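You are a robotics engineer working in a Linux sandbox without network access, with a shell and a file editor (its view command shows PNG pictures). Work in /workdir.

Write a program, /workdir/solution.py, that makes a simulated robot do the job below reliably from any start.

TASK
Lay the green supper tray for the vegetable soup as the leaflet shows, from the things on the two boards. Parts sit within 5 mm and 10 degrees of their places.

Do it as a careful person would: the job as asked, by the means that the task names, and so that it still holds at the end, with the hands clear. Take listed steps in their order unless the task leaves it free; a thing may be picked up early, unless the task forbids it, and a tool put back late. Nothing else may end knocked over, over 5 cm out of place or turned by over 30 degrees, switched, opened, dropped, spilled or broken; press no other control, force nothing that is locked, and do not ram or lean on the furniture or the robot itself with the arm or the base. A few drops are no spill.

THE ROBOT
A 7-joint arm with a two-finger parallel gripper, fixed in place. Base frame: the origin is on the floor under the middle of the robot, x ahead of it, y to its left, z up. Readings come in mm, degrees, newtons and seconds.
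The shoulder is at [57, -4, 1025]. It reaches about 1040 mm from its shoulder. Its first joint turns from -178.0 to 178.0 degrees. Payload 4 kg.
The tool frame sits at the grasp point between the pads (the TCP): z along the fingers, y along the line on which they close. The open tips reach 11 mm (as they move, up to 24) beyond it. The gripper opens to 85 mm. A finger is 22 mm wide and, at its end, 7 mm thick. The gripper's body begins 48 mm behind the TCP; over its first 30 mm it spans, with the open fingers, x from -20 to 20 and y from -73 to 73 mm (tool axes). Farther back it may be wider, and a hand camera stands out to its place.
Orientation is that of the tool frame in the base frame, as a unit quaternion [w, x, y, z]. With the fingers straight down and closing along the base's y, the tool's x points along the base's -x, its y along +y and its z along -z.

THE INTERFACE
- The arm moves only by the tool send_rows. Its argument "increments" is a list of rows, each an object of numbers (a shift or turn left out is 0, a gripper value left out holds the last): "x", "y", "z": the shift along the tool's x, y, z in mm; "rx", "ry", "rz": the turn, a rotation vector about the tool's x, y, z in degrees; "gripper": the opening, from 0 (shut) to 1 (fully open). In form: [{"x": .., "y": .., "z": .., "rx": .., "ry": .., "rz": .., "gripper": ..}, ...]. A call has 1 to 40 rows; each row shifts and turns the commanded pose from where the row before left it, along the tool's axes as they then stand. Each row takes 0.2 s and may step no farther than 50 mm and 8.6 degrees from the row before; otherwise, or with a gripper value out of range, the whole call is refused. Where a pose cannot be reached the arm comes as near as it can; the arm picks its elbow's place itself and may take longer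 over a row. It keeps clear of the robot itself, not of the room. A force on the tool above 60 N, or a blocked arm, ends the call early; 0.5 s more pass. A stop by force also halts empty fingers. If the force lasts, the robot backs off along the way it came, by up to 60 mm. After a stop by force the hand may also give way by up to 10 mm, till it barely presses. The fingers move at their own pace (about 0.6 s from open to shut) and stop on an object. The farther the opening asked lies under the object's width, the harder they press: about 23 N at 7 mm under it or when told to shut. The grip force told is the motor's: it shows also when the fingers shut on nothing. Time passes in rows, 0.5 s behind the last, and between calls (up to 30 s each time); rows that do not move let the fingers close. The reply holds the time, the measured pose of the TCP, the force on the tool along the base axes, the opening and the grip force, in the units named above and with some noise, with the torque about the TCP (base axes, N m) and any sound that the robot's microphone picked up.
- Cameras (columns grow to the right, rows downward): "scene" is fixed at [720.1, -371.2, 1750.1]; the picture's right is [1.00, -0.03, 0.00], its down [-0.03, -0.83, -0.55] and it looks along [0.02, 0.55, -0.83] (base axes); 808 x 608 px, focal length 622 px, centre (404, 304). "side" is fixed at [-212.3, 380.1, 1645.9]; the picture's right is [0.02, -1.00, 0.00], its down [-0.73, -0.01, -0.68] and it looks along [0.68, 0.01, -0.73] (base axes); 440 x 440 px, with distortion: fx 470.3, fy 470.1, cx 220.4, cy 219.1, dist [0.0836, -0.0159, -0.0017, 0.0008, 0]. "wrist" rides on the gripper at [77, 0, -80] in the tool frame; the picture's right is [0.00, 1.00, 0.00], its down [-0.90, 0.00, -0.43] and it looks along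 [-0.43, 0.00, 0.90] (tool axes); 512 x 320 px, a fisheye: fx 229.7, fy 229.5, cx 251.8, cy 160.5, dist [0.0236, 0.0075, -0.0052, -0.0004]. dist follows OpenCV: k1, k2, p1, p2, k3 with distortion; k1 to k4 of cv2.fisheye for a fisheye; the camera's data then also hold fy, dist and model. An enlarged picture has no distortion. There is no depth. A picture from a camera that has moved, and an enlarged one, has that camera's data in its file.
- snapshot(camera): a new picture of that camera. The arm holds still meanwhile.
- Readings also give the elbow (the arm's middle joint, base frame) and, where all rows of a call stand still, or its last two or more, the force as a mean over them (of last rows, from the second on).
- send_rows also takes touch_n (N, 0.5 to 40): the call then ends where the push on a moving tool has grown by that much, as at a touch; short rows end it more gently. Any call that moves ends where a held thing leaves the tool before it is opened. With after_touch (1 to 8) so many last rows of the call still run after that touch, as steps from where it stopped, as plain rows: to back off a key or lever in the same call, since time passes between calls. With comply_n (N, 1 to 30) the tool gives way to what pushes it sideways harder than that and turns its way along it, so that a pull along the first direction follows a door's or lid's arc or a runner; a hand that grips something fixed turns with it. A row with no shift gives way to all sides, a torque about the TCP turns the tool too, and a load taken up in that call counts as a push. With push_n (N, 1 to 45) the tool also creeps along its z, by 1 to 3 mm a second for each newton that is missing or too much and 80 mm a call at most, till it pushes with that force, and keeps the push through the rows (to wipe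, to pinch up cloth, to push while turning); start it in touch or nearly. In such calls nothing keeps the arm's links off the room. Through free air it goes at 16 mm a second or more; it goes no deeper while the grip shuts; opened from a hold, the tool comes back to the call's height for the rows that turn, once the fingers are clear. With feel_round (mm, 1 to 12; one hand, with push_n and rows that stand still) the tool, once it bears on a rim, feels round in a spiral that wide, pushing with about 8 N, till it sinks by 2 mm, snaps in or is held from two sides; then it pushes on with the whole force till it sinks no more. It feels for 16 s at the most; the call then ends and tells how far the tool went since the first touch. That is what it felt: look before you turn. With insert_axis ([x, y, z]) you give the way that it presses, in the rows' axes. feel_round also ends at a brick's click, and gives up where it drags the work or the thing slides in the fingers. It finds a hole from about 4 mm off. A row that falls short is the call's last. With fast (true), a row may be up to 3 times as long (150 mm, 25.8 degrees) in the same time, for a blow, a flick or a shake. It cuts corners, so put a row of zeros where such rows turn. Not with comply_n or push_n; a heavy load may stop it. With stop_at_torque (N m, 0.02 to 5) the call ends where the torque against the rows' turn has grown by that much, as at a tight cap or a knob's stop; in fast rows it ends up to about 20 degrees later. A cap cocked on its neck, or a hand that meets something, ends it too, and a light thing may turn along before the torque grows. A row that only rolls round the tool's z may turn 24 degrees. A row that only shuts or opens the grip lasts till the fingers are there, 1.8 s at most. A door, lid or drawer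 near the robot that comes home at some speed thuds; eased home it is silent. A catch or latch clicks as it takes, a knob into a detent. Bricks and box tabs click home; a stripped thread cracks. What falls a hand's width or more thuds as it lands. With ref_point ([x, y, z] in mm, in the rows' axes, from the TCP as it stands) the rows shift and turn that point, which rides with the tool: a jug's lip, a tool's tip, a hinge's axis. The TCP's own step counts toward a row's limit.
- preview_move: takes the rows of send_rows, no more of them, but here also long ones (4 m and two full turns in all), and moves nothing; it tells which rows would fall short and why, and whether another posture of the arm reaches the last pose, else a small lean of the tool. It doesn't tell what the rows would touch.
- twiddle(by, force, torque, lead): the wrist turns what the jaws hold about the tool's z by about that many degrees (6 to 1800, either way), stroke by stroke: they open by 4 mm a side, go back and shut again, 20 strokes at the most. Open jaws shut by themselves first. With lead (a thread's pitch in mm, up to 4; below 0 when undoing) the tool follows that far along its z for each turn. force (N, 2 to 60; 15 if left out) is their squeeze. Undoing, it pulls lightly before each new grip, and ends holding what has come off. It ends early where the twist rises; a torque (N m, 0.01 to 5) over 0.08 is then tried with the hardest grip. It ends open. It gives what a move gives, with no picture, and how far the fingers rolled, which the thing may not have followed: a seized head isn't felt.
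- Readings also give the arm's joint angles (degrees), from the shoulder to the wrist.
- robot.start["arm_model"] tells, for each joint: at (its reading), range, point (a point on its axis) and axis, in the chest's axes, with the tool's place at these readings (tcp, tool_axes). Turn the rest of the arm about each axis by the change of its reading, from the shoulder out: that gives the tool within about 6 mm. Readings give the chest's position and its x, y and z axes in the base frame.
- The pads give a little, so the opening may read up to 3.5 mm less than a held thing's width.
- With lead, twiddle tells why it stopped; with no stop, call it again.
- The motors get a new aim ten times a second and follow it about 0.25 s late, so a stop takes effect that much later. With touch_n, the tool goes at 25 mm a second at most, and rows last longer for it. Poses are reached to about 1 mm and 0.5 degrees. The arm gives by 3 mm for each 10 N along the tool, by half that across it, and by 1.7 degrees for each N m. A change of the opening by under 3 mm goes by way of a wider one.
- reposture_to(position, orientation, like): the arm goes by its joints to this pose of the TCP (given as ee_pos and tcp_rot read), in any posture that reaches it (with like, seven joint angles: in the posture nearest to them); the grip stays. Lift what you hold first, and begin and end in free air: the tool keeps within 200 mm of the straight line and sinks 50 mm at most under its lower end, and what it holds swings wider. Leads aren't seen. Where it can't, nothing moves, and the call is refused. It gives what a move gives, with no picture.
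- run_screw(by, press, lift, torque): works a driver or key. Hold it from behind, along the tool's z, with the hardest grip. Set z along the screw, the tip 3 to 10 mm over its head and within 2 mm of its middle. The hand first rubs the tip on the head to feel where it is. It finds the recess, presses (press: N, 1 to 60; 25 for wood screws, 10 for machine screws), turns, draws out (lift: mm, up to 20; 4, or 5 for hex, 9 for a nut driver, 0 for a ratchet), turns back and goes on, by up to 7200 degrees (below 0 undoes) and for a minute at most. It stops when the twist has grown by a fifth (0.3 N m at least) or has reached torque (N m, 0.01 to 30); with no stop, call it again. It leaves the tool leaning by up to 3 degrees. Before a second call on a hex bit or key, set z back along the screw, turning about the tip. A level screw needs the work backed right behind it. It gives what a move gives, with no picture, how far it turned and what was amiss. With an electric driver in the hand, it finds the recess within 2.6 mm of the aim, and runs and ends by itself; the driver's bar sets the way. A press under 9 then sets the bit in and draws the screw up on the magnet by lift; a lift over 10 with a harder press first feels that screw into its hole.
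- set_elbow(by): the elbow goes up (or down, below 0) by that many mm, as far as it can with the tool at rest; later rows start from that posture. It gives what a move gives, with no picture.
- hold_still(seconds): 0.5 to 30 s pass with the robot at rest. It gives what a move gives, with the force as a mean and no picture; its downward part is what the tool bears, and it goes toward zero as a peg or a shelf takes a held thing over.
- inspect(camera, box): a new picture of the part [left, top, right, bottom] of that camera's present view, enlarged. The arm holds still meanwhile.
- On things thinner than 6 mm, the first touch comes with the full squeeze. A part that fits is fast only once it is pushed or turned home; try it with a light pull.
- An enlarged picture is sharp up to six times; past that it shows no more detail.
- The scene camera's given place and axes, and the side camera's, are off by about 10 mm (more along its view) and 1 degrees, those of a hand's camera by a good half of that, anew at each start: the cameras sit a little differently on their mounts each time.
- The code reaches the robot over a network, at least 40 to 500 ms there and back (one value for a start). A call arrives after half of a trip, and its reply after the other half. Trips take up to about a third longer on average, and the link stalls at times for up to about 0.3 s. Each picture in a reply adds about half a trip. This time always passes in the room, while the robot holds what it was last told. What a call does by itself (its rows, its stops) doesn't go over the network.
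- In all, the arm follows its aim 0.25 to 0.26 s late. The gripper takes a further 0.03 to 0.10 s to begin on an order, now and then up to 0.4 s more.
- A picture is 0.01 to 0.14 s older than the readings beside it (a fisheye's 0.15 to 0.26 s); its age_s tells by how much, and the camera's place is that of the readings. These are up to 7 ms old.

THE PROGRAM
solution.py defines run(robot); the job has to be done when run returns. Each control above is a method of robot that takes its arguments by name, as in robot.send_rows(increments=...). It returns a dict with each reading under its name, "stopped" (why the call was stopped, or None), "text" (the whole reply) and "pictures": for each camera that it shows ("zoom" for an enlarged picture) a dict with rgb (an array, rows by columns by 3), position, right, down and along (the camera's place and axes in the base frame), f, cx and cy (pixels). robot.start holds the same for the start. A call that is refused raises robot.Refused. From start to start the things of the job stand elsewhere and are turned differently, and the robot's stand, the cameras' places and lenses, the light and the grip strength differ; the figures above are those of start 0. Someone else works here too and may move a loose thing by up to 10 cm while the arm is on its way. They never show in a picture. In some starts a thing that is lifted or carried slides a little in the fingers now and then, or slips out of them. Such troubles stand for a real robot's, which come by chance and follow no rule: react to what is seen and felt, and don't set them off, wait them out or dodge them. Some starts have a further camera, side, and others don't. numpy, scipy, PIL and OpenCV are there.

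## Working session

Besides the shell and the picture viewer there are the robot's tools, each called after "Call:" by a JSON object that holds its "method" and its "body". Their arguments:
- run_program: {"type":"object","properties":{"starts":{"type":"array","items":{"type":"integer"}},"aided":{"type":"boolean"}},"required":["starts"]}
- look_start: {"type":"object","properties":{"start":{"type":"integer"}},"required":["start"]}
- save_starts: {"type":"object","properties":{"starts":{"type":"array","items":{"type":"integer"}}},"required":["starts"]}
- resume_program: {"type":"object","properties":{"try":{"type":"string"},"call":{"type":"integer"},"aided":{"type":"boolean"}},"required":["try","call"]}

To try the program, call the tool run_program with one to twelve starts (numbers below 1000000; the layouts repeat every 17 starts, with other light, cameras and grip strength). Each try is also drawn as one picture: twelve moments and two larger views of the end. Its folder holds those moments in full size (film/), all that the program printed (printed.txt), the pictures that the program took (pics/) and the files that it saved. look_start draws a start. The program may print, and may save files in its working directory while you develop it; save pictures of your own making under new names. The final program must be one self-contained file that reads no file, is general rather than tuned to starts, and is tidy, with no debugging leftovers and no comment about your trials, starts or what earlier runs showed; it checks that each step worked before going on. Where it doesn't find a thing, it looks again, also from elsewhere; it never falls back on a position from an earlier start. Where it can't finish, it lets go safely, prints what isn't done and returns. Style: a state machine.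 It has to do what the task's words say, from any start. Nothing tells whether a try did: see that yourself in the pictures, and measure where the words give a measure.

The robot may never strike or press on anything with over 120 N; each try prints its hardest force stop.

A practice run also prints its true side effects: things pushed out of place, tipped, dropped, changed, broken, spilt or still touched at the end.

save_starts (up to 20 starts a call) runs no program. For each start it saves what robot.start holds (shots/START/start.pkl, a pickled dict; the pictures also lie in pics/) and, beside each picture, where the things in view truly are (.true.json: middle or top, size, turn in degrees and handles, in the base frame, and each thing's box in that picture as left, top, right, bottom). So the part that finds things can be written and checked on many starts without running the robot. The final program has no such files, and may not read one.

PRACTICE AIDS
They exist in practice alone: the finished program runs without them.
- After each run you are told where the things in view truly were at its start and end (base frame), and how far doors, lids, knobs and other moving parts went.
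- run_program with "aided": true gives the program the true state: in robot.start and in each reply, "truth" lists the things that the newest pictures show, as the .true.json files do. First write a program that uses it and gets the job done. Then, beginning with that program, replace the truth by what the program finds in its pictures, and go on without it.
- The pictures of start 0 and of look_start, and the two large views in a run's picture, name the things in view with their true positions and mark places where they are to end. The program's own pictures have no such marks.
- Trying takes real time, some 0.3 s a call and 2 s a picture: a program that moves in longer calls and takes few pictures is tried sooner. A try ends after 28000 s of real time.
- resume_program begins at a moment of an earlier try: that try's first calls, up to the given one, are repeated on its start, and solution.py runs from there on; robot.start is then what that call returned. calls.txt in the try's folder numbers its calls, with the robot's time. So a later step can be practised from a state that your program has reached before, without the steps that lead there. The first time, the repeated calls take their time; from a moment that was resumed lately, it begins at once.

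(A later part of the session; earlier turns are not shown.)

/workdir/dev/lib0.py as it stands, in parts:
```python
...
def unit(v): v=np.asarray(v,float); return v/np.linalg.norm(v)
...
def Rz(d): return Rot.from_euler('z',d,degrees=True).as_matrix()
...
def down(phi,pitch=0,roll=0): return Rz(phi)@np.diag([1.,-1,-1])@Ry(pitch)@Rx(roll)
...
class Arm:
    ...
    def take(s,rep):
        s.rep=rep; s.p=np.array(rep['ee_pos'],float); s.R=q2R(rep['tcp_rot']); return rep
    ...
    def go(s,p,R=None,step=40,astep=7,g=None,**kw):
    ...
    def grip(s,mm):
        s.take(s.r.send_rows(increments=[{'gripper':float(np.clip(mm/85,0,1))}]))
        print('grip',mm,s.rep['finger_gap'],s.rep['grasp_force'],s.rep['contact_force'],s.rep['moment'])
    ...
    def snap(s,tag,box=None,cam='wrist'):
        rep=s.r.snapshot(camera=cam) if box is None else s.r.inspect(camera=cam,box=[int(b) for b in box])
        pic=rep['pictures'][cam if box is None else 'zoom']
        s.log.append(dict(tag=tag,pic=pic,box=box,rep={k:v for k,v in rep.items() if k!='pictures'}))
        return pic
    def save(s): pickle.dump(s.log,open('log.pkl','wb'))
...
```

View /workdir/pics/b.png

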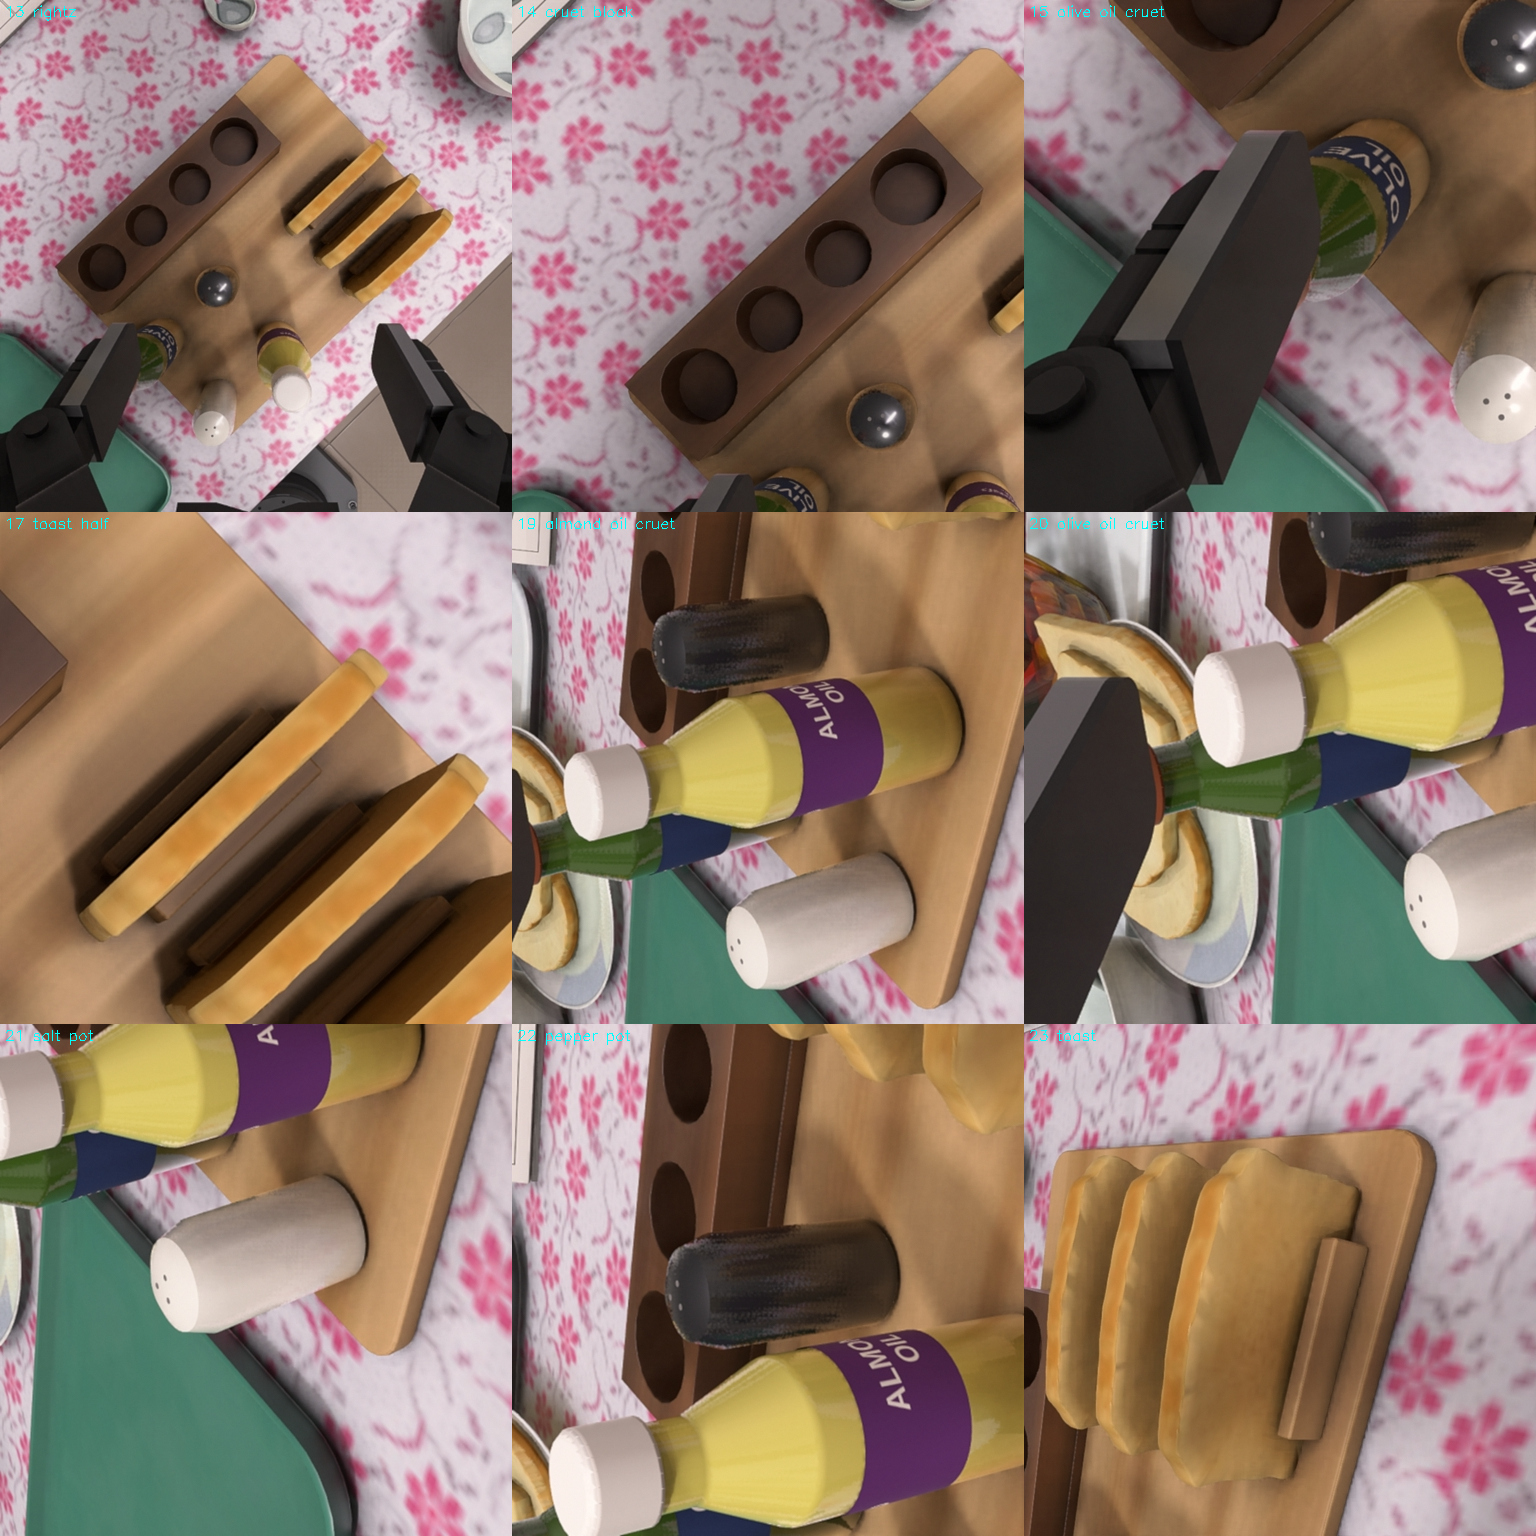

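View /workdir/pics/a.png

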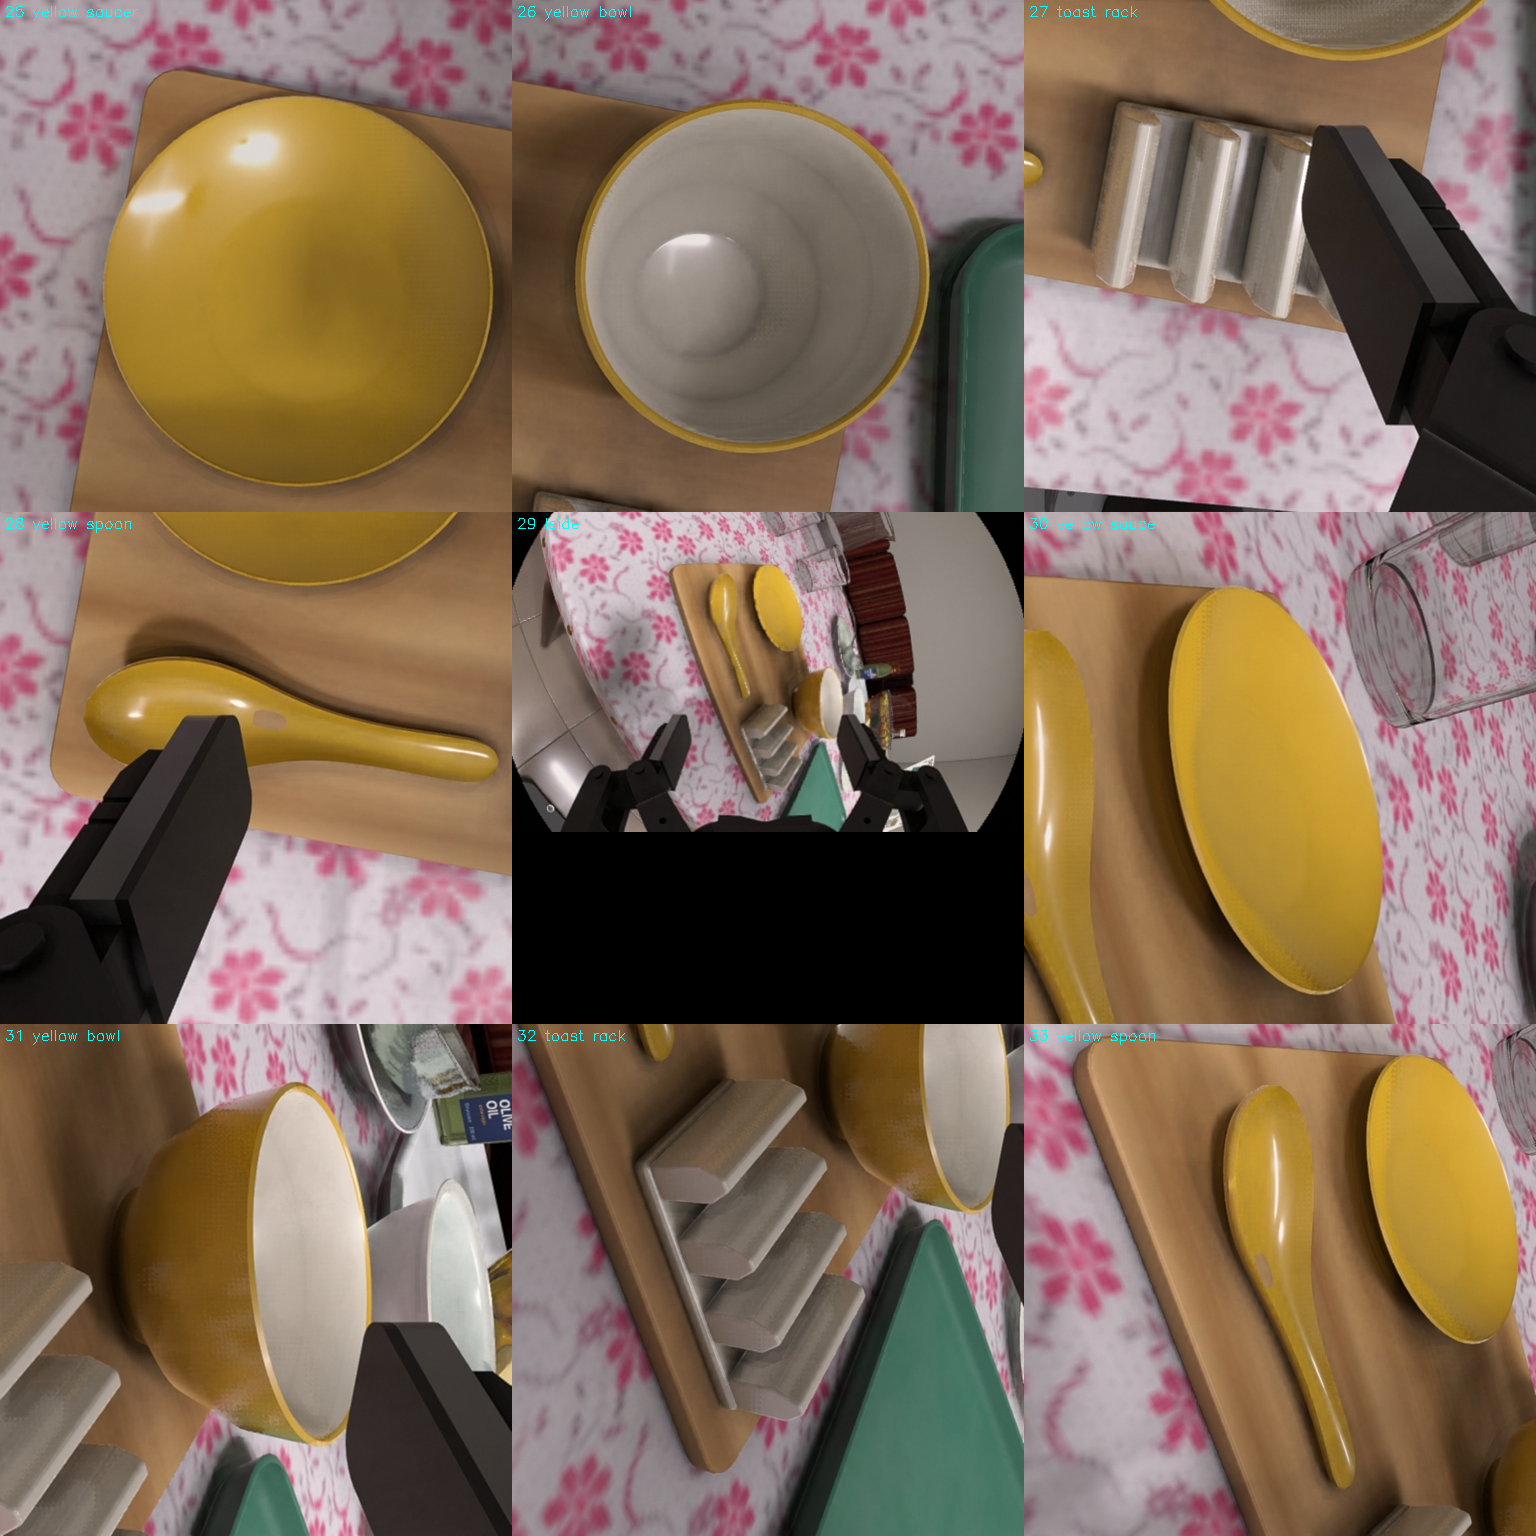

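```bash
cd /workdir; cat > dev/cam.py <<'EOF'
import numpy as np, cv2
from scipy.spatial.transform import Rotation as Rot
from scipy.optimize import least_squares
class View:
    def __init__(s,pic,mount=np.zeros(6)):
        s.pic=pic; s.rgb=pic['rgb']; s.R0=np.array([pic['right'],pic['down'],pic['along']]).T; s.p0=np.array(pic['position'],float)
        s.f=np.array([pic['f'],pic.get('fy',pic['f'])]); s.c=np.array([pic['cx'],pic['cy']]); s.fish=pic.get('model')=='fisheye'; s.k=pic.get('dist')
        s.set(mount)
    def set(s,m):
        s.p=s.p0+s.R0@m[:3]; s.R=s.R0@Rot.from_rotvec(np.radians(m[3:6])).as_matrix()
    def th(s,t):
        k=s.k;t2=t*t; return t*(1+t2*(k[0]+t2*(k[1]+t2*(k[2]+t2*k[3]))))
    def proj(s,P):
        q=(np.asarray(P,float)-s.p)@s.R
        if s.fish:
            r=np.maximum(np.hypot(q[...,0],q[...,1]),1e-9); return s.c+s.f*q[...,:2]*(s.th(np.minimum(np.arctan2(r,q[...,2]),1.5))/r)[...,None]
        return s.c+s.f*q[...,:2]/np.maximum(q[...,2:],1e-3)
    def local(s,px):
        a=(np.asarray(px,float)-s.c)/s.f
        if s.fish:
            d=np.maximum(np.linalg.norm(a,axis=-1),1e-9); t=d.copy()
            for _ in range(6): t=t-(s.th(t)-d)
            return np.concatenate([a*(np.sin(t)/d)[...,None],np.cos(t)[...,None]],-1)
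        return np.concatenate([a,np.ones(a.shape[:-1]+(1,))],-1)
    def ray(s,px): return s.local(px)@s.R.T
    def hit(s,px,z):
        d=s.ray(px); return s.p+d*((z-s.p[2])/d[...,2])[...,None]
    def rect(s,O,U,V,nu,nv):
        i,j=np.meshgrid(np.arange(nu),np.arange(nv)); P=np.asarray(O)+i[...,None]*np.asarray(U)+j[...,None]*np.asarray(V)
        m=s.proj(P).astype('f'); return cv2.remap(s.rgb,m[...,0],m[...,1],cv2.INTER_CUBIC),m
def calibrate(pics,verbose=True,fixz=False):
    views=[View(p) for p in pics]; m=np.array([0,0,0,0,0,0,730.])
    for gate in (25,3):
        F=[]
        for v in views:
            v.set(m); O=np.array([v.p[0]-400,v.p[1]-400,m[6]]); im,mp=v.rect(O,[1,0,0],[0,1,0],800,800)
            g=im.astype('f'); pink=(g[...,0]-g[...,1])/(g.sum(2)+30)
            bright=(im.min(2)>60)&(im[...,2].astype(int)>0.85*im[...,1])
            ok=cv2.erode(bright.astype('u1'),np.ones((13,13)))
            I=np.clip(pink*900+40,0,255).astype('u1')
            F.append((O,I,ok,mp))
        A=[]
        for a in range(len(views)):
            Oa,Ia,oka,_=F[a]
            pts=cv2.goodFeaturesToTrack(Ia,300,.1,18,mask=oka,blockSize=11).reshape(-1,2).astype(int)
            for b in range(a+1,len(views)):
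                Ob,Ib,okb,_=F[b]; h=20
                for x,y in pts:
                    P=Oa+[x,y,0]; xb,yb=np.round(P-Ob)[:2].astype(int); H=h+gate
                    if min(x,y)<h or max(x,y)>=800-h or min(xb,yb)<H or max(xb,yb)>=800-H or not okb[yb,xb]: continue
                    r=cv2.matchTemplate(Ib[yb-H:yb+H+1,xb-H:xb+H+1],Ia[y-h:y+h+1,x-h:x+h+1],cv2.TM_CCOEFF_NORMED)
                    j,i=np.unravel_index(r.argmax(),r.shape)
                    if r[j,i]<.85 or min(i,j)==0 or max(i,j)==2*gate: continue
                    sub=lambda l,c,rr:0.5*(l-rr)/(l-2*c+rr)
                    Q=Ob+[xb+i-gate+sub(*r[j,i-1:i+2]),yb+j-gate+sub(*r[j-1:j+2,i]),0]
                    A.append((a,b,*views[a].local(views[a].proj(P)),*views[b].local(views[b].proj(Q))))
        A=np.array(A); ia,ib=A[:,0].astype(int),A[:,1].astype(int)
        def res(x):
            for v in views: v.set(x)
            R=np.array([v.R for v in views]);p=np.array([v.p for v in views]); z=730 if fixz else x[6]
            def hit(i,l):
                d=np.einsum('nij,nj->ni',R[i],l); return (p[i]+d*((z-p[i,2])/d[:,2])[:,None])[:,:2]
            return (hit(ia,A[:,2:5])-hit(ib,A[:,5:8])).ravel()
        m=least_squares(res,m,loss='cauchy',f_scale=2 if gate>10 else .5).x
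        r=res(m).reshape(-1,2)
        if verbose:
            print(len(A),m.round(2),np.median(np.abs(r)))
    if verbose:
        for a in range(len(views)):
            for b in range(a+1,len(views)):
                k=(ia==a)&(ib==b)
                if k.sum()>3: print(a,b,k.sum(),np.median(r[k],0).round(2),r[k].std(0).round(2))
    return m
EOF
python3 - <<'EOF'
import sys,pickle,time
sys.path.insert(0,'/workdir/dev')
from cam import *
log=pickle.load(open('/workdir/runs/006_start0/log.pkl','rb'))
t=time.time()
m=calibrate([l['pic'] for l in log if l['tag'] in('cal','right','left')]); print(time.time()-t)
m=calibrate([l['pic'] for l in log if l['tag'] in('calz','rightz')])
EOF
```

```text
946 [ 3.2000e-01 -1.3000e-01 -9.2400e+00  3.0000e-02  1.1000e-01 -1.0000e-02
  7.3038e+02] 0.2553203806393469
1020 [ 2.7000e-01 -1.6000e-01 -9.2300e+00  2.0000e-02  1.2000e-01 -0.0000e+00
  7.3035e+02] 0.2615809041084276
0 1 37 [0.57 0.54] [0.4  0.32]
0 2 45 [0.11 0.15] [0.43 0.38]
0 3 37 [0.29 0.11] [0.47 0.35]
0 4 42 [0.29 0.58] [0.48 0.39]
0 5 18 [0.07 0.12] [0.58 0.32]
0 6 13 [ 0.  -0.1] [0.35 0.17]
0 7 27 [0.32 0.28] [0.34 0.37]
1 2 73 [-0.39 -0.38] [0.13 0.14]
1 3 54 [-0.36 -0.24] [0.48 0.4 ]
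1 4 45 [-0.27 -0.02] [0.17 0.15]
1 5 36 [-0.4  -0.21] [0.45 0.35]
1 6 37 [-0.32  0.03] [0.22 0.3 ]
1 7 25 [-0.35 -0.25] [0.23 0.24]
2 3 72 [0.2  0.05] [0.42 0.31]
2 4 67 [0.21 0.34] [0.12 0.12]
2 5 33 [0.04 0.21] [0.37 0.31]
2 6 40 [0.05 0.28] [0.17 0.32]
2 7 43 [0.12 0.01] [0.2  0.45]
3 4 53 [0.   0.35] [0.36 0.31]
3 5 26 [0.06 0.09] [0.51 0.28]
3 6 39 [0.21 0.04] [0.21 0.28]
3 7 35 [-0.13 -0.13] [0.37 0.46]
4 5 29 [-0.06 -0.22] [0.33 0.24]
4 6 21 [ 0.03 -0.4 ] [0.3  0.34]
4 7 32 [-0.11 -0.48] [0.16 0.36]
5 6 24 [ 0.15 -0.08] [0.45 0.27]
5 7 10 [0.45 0.08] [0.4  0.26]
6 7 7 [0.36 0.75] [0.44 0.31]
4.300057411193848
581 [-3.5000e-01 -2.6000e-01 -9.2000e+00  6.0000e-02  1.5000e-01 -1.0000e-01
  7.3006e+02] 0.1525683466960004
659 [-3.2000e-01 -1.7000e-01 -9.2100e+00  8.0000e-02  1.5000e-01 -1.0000e-01
  7.3006e+02] 0.14143946926984086
0 1 39 [0.18 0.22] [0.31 0.2 ]
0 2 41 [-0.24  0.05] [0.21 0.25]
0 3 36 [0.14 0.13] [0.38 0.23]
0 4 38 [0.04 0.11] [0.28 0.2 ]
0 5 16 [-0.29  0.05] [0.42 0.32]
0 6 7 [0.01 0.21] [0.35 0.11]
1 2 61 [-0.27 -0.11] [0.18 0.14]
1 3 40 [-0.01 -0.06] [0.18 0.18]
1 4 53 [-0.05 -0.08] [0.12 0.1 ]
1 5 28 [-0.19 -0.1 ] [0.21 0.16]
1 6 9 [-0.07 -0.05] [0.13 0.29]
2 3 52 [0.33 0.09] [0.3  0.18]
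2 4 62 [0.17 0.06] [0.11 0.08]
2 5 30 [0.03 0.04] [0.29 0.17]
2 6 20 [-0.09  0.02] [0.2  0.19]
3 4 44 [-0.04 -0.03] [0.23 0.14]
3 5 25 [-0.14 -0.09] [0.26 0.19]
3 6 7 [ 0.12 -0.1 ] [0.17 0.29]
4 5 33 [-0.09  0.05] [0.29 0.21]
4 6 13 [-0.14 -0.06] [0.24 0.27]
5 6 5 [ 0.2  -0.14] [0.09 0.37]
```

```bash
cd /workdir; python3 - <<'EOF'
import sys,pickle,time
sys.path.insert(0,'/workdir/dev')
from cam import *
np.set_printoptions(suppress=True,linewidth=150)
log=pickle.load(open('/workdir/runs/006_start0/log.pkl','rb'))
for l in log[:2]+log[13:18]: print(l['box'],{k:v for k,v in l['pic'].items() if k in('f','cx','cy','fy','dist')})
import io,contextlib
for tags in (('cal','right','left'),('calz','rightz')):
  for off,fs in ((0,1),(-.5,1),(-.5,1.005),(-.5,.995),(-.5,1.01),(-.5,.99)):
    P=[dict(l['pic']) for l in log if l['tag'] in tags]
    for p in P:
        p['cx']+=off;p['cy']+=off;p['f']*=fs
        if 'fy' in p:p['fy']*=fs
    b=io.StringIO()
    with contextlib.redirect_stdout(b): m=calibrate(P)
    print(tags[0],off,fs,b.getvalue().split('\n')[1])
EOF
```

```text
None {'f': 229.7, 'cx': 251.8, 'cy': 160.5, 'fy': 229.5, 'dist': array([ 0.0236,  0.0075, -0.0052, -0.0004])}
[96, 0, 416, 320] {'f': 248.7, 'cx': 245.9, 'cy': 257.1}
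[np.float64(118.13472125545943), np.float64(26.476469616914216), np.float64(386.20856349519386), np.float64(294.5503118566486)] {'f': 343.5, 'cx': 255.4, 'cy': 257.1}
[np.float64(109.32007471249264), np.float64(38.993788647172806), np.float64(283.1756997533731), np.float64(212.84941368805332)] {'f': 544.9, 'cx': 430.2, 'cy': 369.6}
[np.float64(125.83235130214493), np.float64(171.43496161298603), np.float64(232.9318960163147), np.float64(278.53450632715584)] {'f': 873.1, 'cx': 587.1, 'cy': -36.4}
[np.float64(179.9625555725886), np.float64(211.09888620846232), np.float64(274.73490879049336), np.float64(305.8712394263671)] {'f': 980.3, 'cx': 385.9, 'cy': -219.6}
[np.float64(254.88147560077385), np.float64(64.39367483898549), np.float64(354.8231065017754), np.float64(164.33530573998706)] {'f': 1035.0, 'cx': -9.9, 'cy': 494.1}
cal 0 1 1020 [  0.27  -0.16  -9.23   0.02   0.12  -0.   730.35] 0.2615809041084276
cal -0.5 1 1041 [  0.06  -0.44  -9.14   0.11   0.02  -0.01 730.3 ] 0.2637012245423591
cal -0.5 1.005 1039 [ -0.01  -0.72 -11.14   0.07   0.04  -0.01 730.05] 0.29582155217616446
cal -0.5 0.995 1060 [  0.16  -0.23  -7.1    0.14   0.01  -0.01 730.53] 0.27165700432800577
cal -0.5 1.01 1017 [ -0.05  -0.92 -13.11   0.04   0.04   0.   729.87] 0.3377501943491552
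cal -0.5 0.99 1044 [  0.24   0.01  -5.16   0.18  -0.    -0.01 730.79] 0.31350961051130355
calz 0 1 659 [ -0.32  -0.17  -9.21   0.08   0.15  -0.1  730.06] 0.14143946926984086
calz -0.5 1 647 [ -0.85  -0.65  -9.1    0.11   0.14  -0.12 729.96] 0.14391740503390338
calz -0.5 1.005 651 [ -0.87  -0.85 -10.37   0.08   0.14  -0.13 729.66] 0.16939386820607183
calz -0.5 0.995 664 [ -0.83  -0.41  -7.86   0.14   0.14  -0.12 730.33] 0.13451856565910703
calz -0.5 1.01 662 [ -0.88  -1.01 -11.76   0.05   0.14  -0.13 729.49] 0.21021429213874399
calz -0.5 0.99 657 [ -0.8   -0.09  -6.67   0.18   0.13  -0.13 730.75] 0.1665297962289003
```

```bash
cd /workdir; python3 - <<'EOF'
import sys,pickle,time
sys.path.insert(0,'/workdir/dev')
from cam import *
np.set_printoptions(suppress=True,linewidth=150)
log=pickle.load(open('/workdir/runs/006_start0/log.pkl','rb'))
for ref,ks in ((13,(14,15,16,17)),(12,(13,14,15,16,17)),(0,(1,)),(24,(25,26,27,28)),(18,(19,20,21,22,23))):
  a=View(log[ref]['pic'])
  for k in ks:
    b=View(log[k]['pic'])
    i,j=np.meshgrid(np.arange(512),np.arange(512)); m=a.proj(a.p+b.local(np.dstack([i,j]))@a.R.T*100).astype('f')
    w=cv2.remap(a.rgb,m[...,0],m[...,1],cv2.INTER_CUBIC).mean(2).astype('f'); g=cv2.GaussianBlur(b.rgb.mean(2).astype('f'),(0,0),.6*b.f[0]/a.f[0])
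    msk=cv2.erode(((m[...,0]>2)&(m[...,1]>2)&(m[...,0]<a.rgb.shape[1]-3)&(m[...,1]<a.rgb.shape[0]-3)).astype('u1'),np.ones((9,9)))
    cc,W=cv2.findTransformECC(g,w,np.eye(2,3,dtype='f'),cv2.MOTION_AFFINE,(3,50,1e-5),msk,1)
    print(ref,k,a.f[0],b.f[0],round(cc,3),(W@[256,256,1]-256).round(2),W[:,:2].ravel().round(4))
EOF
```

```text
13 14 343.5 544.9 0.998 [-0.45 -0.27] [1.0002 0.0002 0.     1.0005]
13 15 343.5 873.1 0.997 [-0.68 -0.19] [0.9996 0.0009 0.0012 1.    ]
13 16 343.5 980.3 0.998 [-0.79 -0.38] [1.0014 0.0007 0.0004 1.001 ]
13 17 343.5 1035.0 0.997 [-1.05 -0.73] [1.0001 0.0009 0.0012 1.    ]
12 13 229.7 343.5 0.996 [-0.98 -0.35] [ 1.0007  0.0016 -0.0009  0.9999]
12 14 229.7 544.9 0.995 [-2.33 -0.51] [ 0.9998  0.0009 -0.0009  1.001 ]
12 15 229.7 873.1 0.993 [-3.22 -0.74] [0.9978 0.0035 0.002  0.9972]
12 16 229.7 980.3 0.995 [-3.47 -1.33] [1.001  0.0033 0.001  1.0008]
12 17 229.7 1035.0 0.988 [-4.59 -1.7 ] [0.9996 0.0008 0.0008 1.0008]
0 1 229.7 248.7 0.996 [-0.24 -0.04] [ 1.001  -0.0007  0.0009  0.9997]
24 25 229.7 769.4 0.991 [-1.27 -3.76] [1.0022 0.0017 0.0007 1.0037]
24 26 229.7 695.0 0.989 [ 0.63 -3.46] [1.0045 0.0008 0.     1.0047]
24 27 229.7 741.1 0.988 [-0.47 -1.64] [ 0.9991 -0.0003  0.0029  1.0005]
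24 28 229.7 769.4 0.995 [-1.37 -2.92] [ 0.9978 -0.0027 -0.0046  1.0003]
18 19 229.7 873.9 0.98 [-4.35 -6.11] [ 0.9964 -0.0004 -0.0034  1.0028]
18 20 229.7 1135.2 0.982 [-4.64 -4.23] [ 1.0003 -0.0009 -0.005   1.0073]
18 21 229.7 1003.6 0.983 [-4.64 -4.41] [ 0.9938 -0.0005 -0.0038  1.0035]
18 22 229.7 1156.5 0.987 [-4.61 -5.72] [ 1.0004 -0.      0.0017  1.0026]
18 23 229.7 711.5 0.992 [-3.46 -3.33] [ 0.9979 -0.0021 -0.0006  0.9995]
```

```bash
cd /workdir; python3 - <<'EOF'
import sys,pickle,time
sys.path.insert(0,'/workdir/dev')
from cam import *
np.set_printoptions(suppress=True,linewidth=150)
log=pickle.load(open('/workdir/runs/006_start0/log.pkl','rb'))
for l in log[12:24]: print(l['tag'],l['rep']['time'],l['rep']['ee_pos'],l['rep']['tcp_rot'],l['pic']['position'],l['pic']['along'],l['pic']['age_s'])
for ref,ks in ((13,(14,15,16,17)),(12,(13,14,15,16,17)),(0,(1,)),(24,(25,26,27,28)),(18,(19,20,21,22,23)),(19,(20,21,22))):
  a=View(log[ref]['pic'])
  for k in ks:
    b=View(log[k]['pic'])
    i,j=np.meshgrid(np.arange(512),np.arange(512)); m=a.proj(b.hit(np.dstack([i,j]),745)).astype('f')
    w=cv2.remap(a.rgb,m[...,0],m[...,1],cv2.INTER_CUBIC).mean(2).astype('f'); g=cv2.GaussianBlur(b.rgb.mean(2).astype('f'),(0,0),.6*b.f[0]/a.f[0])
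    msk=cv2.erode(((m[...,0]>2)&(m[...,1]>2)&(m[...,0]<a.rgb.shape[1]-3)&(m[...,1]<a.rgb.shape[0]-3)).astype('u1'),np.ones((9,9)))
    cc,W=cv2.findTransformECC(g,w,np.eye(2,3,dtype='f'),cv2.MOTION_AFFINE,(3,50,1e-5),msk,1)
    print(ref,k,a.f[0],b.f[0],round(cc,3),(W@[256,256,1]-256).round(2),W[:,:2].ravel().round(4))
EOF
```

```text
Traceback (most recent call last):
  File "<stdin>", line 6, in <module>
KeyError: 'time'
```

```bash
cd /workdir; python3 - <<'EOF'
import sys,pickle,time
sys.path.insert(0,'/workdir/dev')
from cam import *
np.set_printoptions(suppress=True,linewidth=150)
log=pickle.load(open('/workdir/runs/006_start0/log.pkl','rb'))
print(log[12]['rep'].keys())
for l in log[12:24]: print(l['tag'],l['pic']['position'],l['pic']['along'],l['pic']['age_s'])
for ref,ks in ((13,(14,15,16,17)),(12,(13,14,15,16,17)),(0,(1,)),(24,(25,26,27,28)),(18,(19,20,21,22,23)),(19,(20,21,22))):
  a=View(log[ref]['pic'])
  for k in ks:
    b=View(log[k]['pic'])
    i,j=np.meshgrid(np.arange(512),np.arange(512)); m=a.proj(b.hit(np.dstack([i,j]),745)).astype('f')
    w=cv2.remap(a.rgb,m[...,0],m[...,1],cv2.INTER_CUBIC).mean(2).astype('f'); g=cv2.GaussianBlur(b.rgb.mean(2).astype('f'),(0,0),.6*b.f[0]/a.f[0])
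    msk=cv2.erode(((m[...,0]>2)&(m[...,1]>2)&(m[...,0]<a.rgb.shape[1]-3)&(m[...,1]<a.rgb.shape[0]-3)).astype('u1'),np.ones((9,9)))
    cc,W=cv2.findTransformECC(g,w,np.eye(2,3,dtype='f'),cv2.MOTION_AFFINE,(3,50,1e-5),msk,1)
    print(ref,k,a.f[0],b.f[0],round(cc,3),(W@[256,256,1]-256).round(2),W[:,:2].ravel().round(4))
EOF
```

```text
dict_keys(['stopped', 'text', 'taken', 'truth'])
right [ 771.5   80.1 1030.4] [-0.0085 -0.0023 -1.    ] 0.189
rightz [ 771.5   80.5 1031. ] [-0.0072 -0.0025 -1.    ] 0.22
cruet block [ 771.4   80.5 1031.2] [-0.007  -0.0024 -1.    ] 0.192
olive oil cruet [ 771.4   80.5 1031.2] [-0.007  -0.0024 -1.    ] 0.19
salt pot [ 771.5   80.5 1031.1] [-0.0071 -0.0024 -1.    ] 0.195
toast half [ 771.5   80.5 1031.1] [-0.0071 -0.0025 -1.    ] 0.213
rside [ 663.8 -145.5  922.9] [ 0.2807  0.7583 -0.5884] 0.22
almond oil cruet [ 664.2 -145.2  922.8] [ 0.2806  0.7585 -0.5882] 0.205
olive oil cruet [ 664.1 -145.4  923. ] [ 0.2809  0.7583 -0.5884] 0.2
salt pot [ 664.2 -145.4  923.1] [ 0.2809  0.7582 -0.5885] 0.191
pepper pot [ 664.2 -145.4  923. ] [ 0.2809  0.7582 -0.5885] 0.21
toast [ 664.1 -145.4  923. ] [ 0.2809  0.7582 -0.5884] 0.205
13 14 343.5 544.9 0.999 [-0.26 -0.27] [ 0.9994 -0.      0.0001  0.9997]
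13 15 343.5 873.1 0.997 [-0.4  -0.55] [0.9989 0.0007 0.0014 0.9994]
13 16 343.5 980.3 0.998 [-0.65 -0.44] [1.0011 0.0007 0.0006 1.0007]
13 17 343.5 1035.0 0.997 [-1.16 -0.54] [0.9998 0.001  0.0011 0.9996]
12 13 229.7 343.5 0.997 [-0.58  0.18] [ 0.9984  0.0014 -0.0007  0.9978]
12 14 229.7 544.9 0.996 [-1.04  0.47] [ 0.9966 -0.0001 -0.0005  0.9975]
12 15 229.7 873.1 0.994 [-1.45 -0.5 ] [0.9955 0.0026 0.0024 0.9954]
12 16 229.7 980.3 0.995 [-2.11 -0.82] [0.9993 0.0027 0.0014 0.9998]
12 17 229.7 1035.0 0.989 [-4.05  0.52] [0.997  0.001  0.0011 0.9977]
0 1 229.7 248.7 0.996 [-0.18 -0.12] [ 1.0009 -0.0008  0.0007  0.9999]
24 25 229.7 769.4 0.991 [-2.05 -3.12] [1.0014 0.0016 0.0006 1.0029]
24 26 229.7 695.0 0.989 [-0.23 -2.67] [ 1.0038  0.0011 -0.0001  1.0038]
24 27 229.7 741.1 0.989 [-1.4  -1.37] [ 0.999  -0.0001  0.0029  1.0004]
24 28 229.7 769.4 0.995 [-2.12 -2.6 ] [ 0.9973 -0.0027 -0.0048  1.    ]
18 19 229.7 873.9 0.981 [-3.64 -5.45] [ 0.9982 -0.0003 -0.0018  1.0035]
18 20 229.7 1135.2 0.982 [-4.09 -3.37] [ 1.0015 -0.001  -0.004   1.0075]
18 21 229.7 1003.6 0.983 [-3.7  -3.14] [ 0.9956 -0.0007 -0.0021  1.0036]
18 22 229.7 1156.5 0.986 [-3.93 -4.44] [ 1.002  -0.0002  0.0033  1.0029]
18 23 229.7 711.5 0.992 [-2.71 -2.58] [ 0.9993 -0.0022  0.0002  0.9998]
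19 20 873.9 1135.2 0.995 [0.24 2.51] [ 1.0011 -0.0003  0.0028  1.    ]
19 21 873.9 1003.6 0.998 [0.36 2.33] [ 0.9999  0.0005 -0.0002  0.9984]
19 22 873.9 1156.5 0.997 [0.15 2.59] [ 0.9997 -0.0005  0.0035  1.0048]
```

```bash
cd /workdir; sed -i "s/s.c=np.array(\[pic\['cx'\],pic\['cy'\]\])/s.c=np.array([pic['cx'],pic['cy']])-.5/" dev/cam.py; cat > dev/meas.py <<'EOF'
import sys,pickle
sys.path.insert(0,'/workdir/dev')
from cam import *
np.set_printoptions(suppress=True,linewidth=150)
def grid(v,O,U,V,ur,vr,S=5,step=10,gain=1.3):
    U=np.array(U,float);V=np.array(V,float)
    im,_=v.rect(np.array(O)+U*ur[0]+V*vr[1],U/S,-V/S,int((ur[1]-ur[0])*S),int((vr[1]-vr[0])*S)); im=np.clip(im*gain,0,255).astype('u1'); o=im.copy()
    for u in range(int(np.ceil(ur[0]/step))*step,ur[1],step):
        x=int((u-ur[0])*S); cv2.line(o,(x,0),(x,9999),(0,255,255),1)
    for w in range(int(np.ceil(vr[0]/step))*step,vr[1],step):
        y=int((vr[1]-w)*S); cv2.line(o,(0,y),(9999,y),(0,255,255),1)
    o=cv2.addWeighted(o,.35,im,.65,0)
    for u in range(int(np.ceil(ur[0]/step))*step,ur[1],step): cv2.putText(o,str(u),(int((u-ur[0])*S)+1,11),0,.35,(0,0,255),1)
    for w in range(int(np.ceil(vr[0]/step))*step,vr[1],step): cv2.putText(o,str(w),(0,int((vr[1]-w)*S)-1),0,.35,(0,0,255),1)
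    return o
def pack(ims,out='pics/a.png',W=1600):
    rows=[];cur=[];w=0
    for i in ims:
        if w+i.shape[1]>W and cur: rows.append(cur);cur=[];w=0
        cur.append(i);w+=i.shape[1]+4
    rows.append(cur); H=sum(max(i.shape[0] for i in r)+4 for r in rows); W=max(sum(i.shape[1]+4 for i in r) for r in rows); c=np.zeros((H,W,3),'u1');y=0
    for r in rows:
        x=0
        for i in r: c[y:y+i.shape[0],x:x+i.shape[1]]=i; x+=i.shape[1]+4
        y+=max(i.shape[0] for i in r)+4
    cv2.imwrite(out,c[:,:,::-1])
def ax(d): d=np.radians(d); return np.array([np.cos(d),np.sin(d),0]),np.array([-np.sin(d),np.cos(d),0])
Z=np.array([0,0,1.])
EOF
python3 - <<'EOF'
import sys
sys.path.insert(0,'/workdir/dev')
from meas import *
log=pickle.load(open('/workdir/runs/006_start0/log.pkl','rb'))
m=calibrate([l['pic'] for l in log if l['tag'] in('calz','rightz')],False); print(m)
V=[View(l['pic'],m) for l in log]
u,v=ax(-46)
ims=[grid(V[14],[813,150,765],u,v,(-110,110),(-35,35),gain=2),grid(V[23],[773,-32,739]-5.5*v,u,Z,(-55,55),(-10,70),4)]
u,v=ax(-50)
ims+=[grid(V[32],[301,484,739]-27*v,u,Z,(-55,55),(-10,40),7),grid(V[33],[216,583,739],u,Z,(-75,75),(-15,45),5),grid(V[28],[216,583,750],u,v,(-75,75),(-30,30),5)]
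def side(k,c,ur,vr,S):
    d=np.array(c)-V[k].p; d[2]=0; d/=np.linalg.norm(d); return grid(V[k],c,np.cross(d,Z),Z,ur,vr,S)
ims+=[side(31,[384,553,739],(-60,60),(-20,80),5),side(19,[698,60,739],(-30,30),(-15,130),4),side(21,[650,110,739],(-25,25),(-15,75),5)]
pack(ims)
EOF
```

```text
[ -0.85465047  -0.64645394  -9.10070409   0.10753219   0.14270528  -0.12388839 729.9640945 ]
```

View /workdir/pics/a.png

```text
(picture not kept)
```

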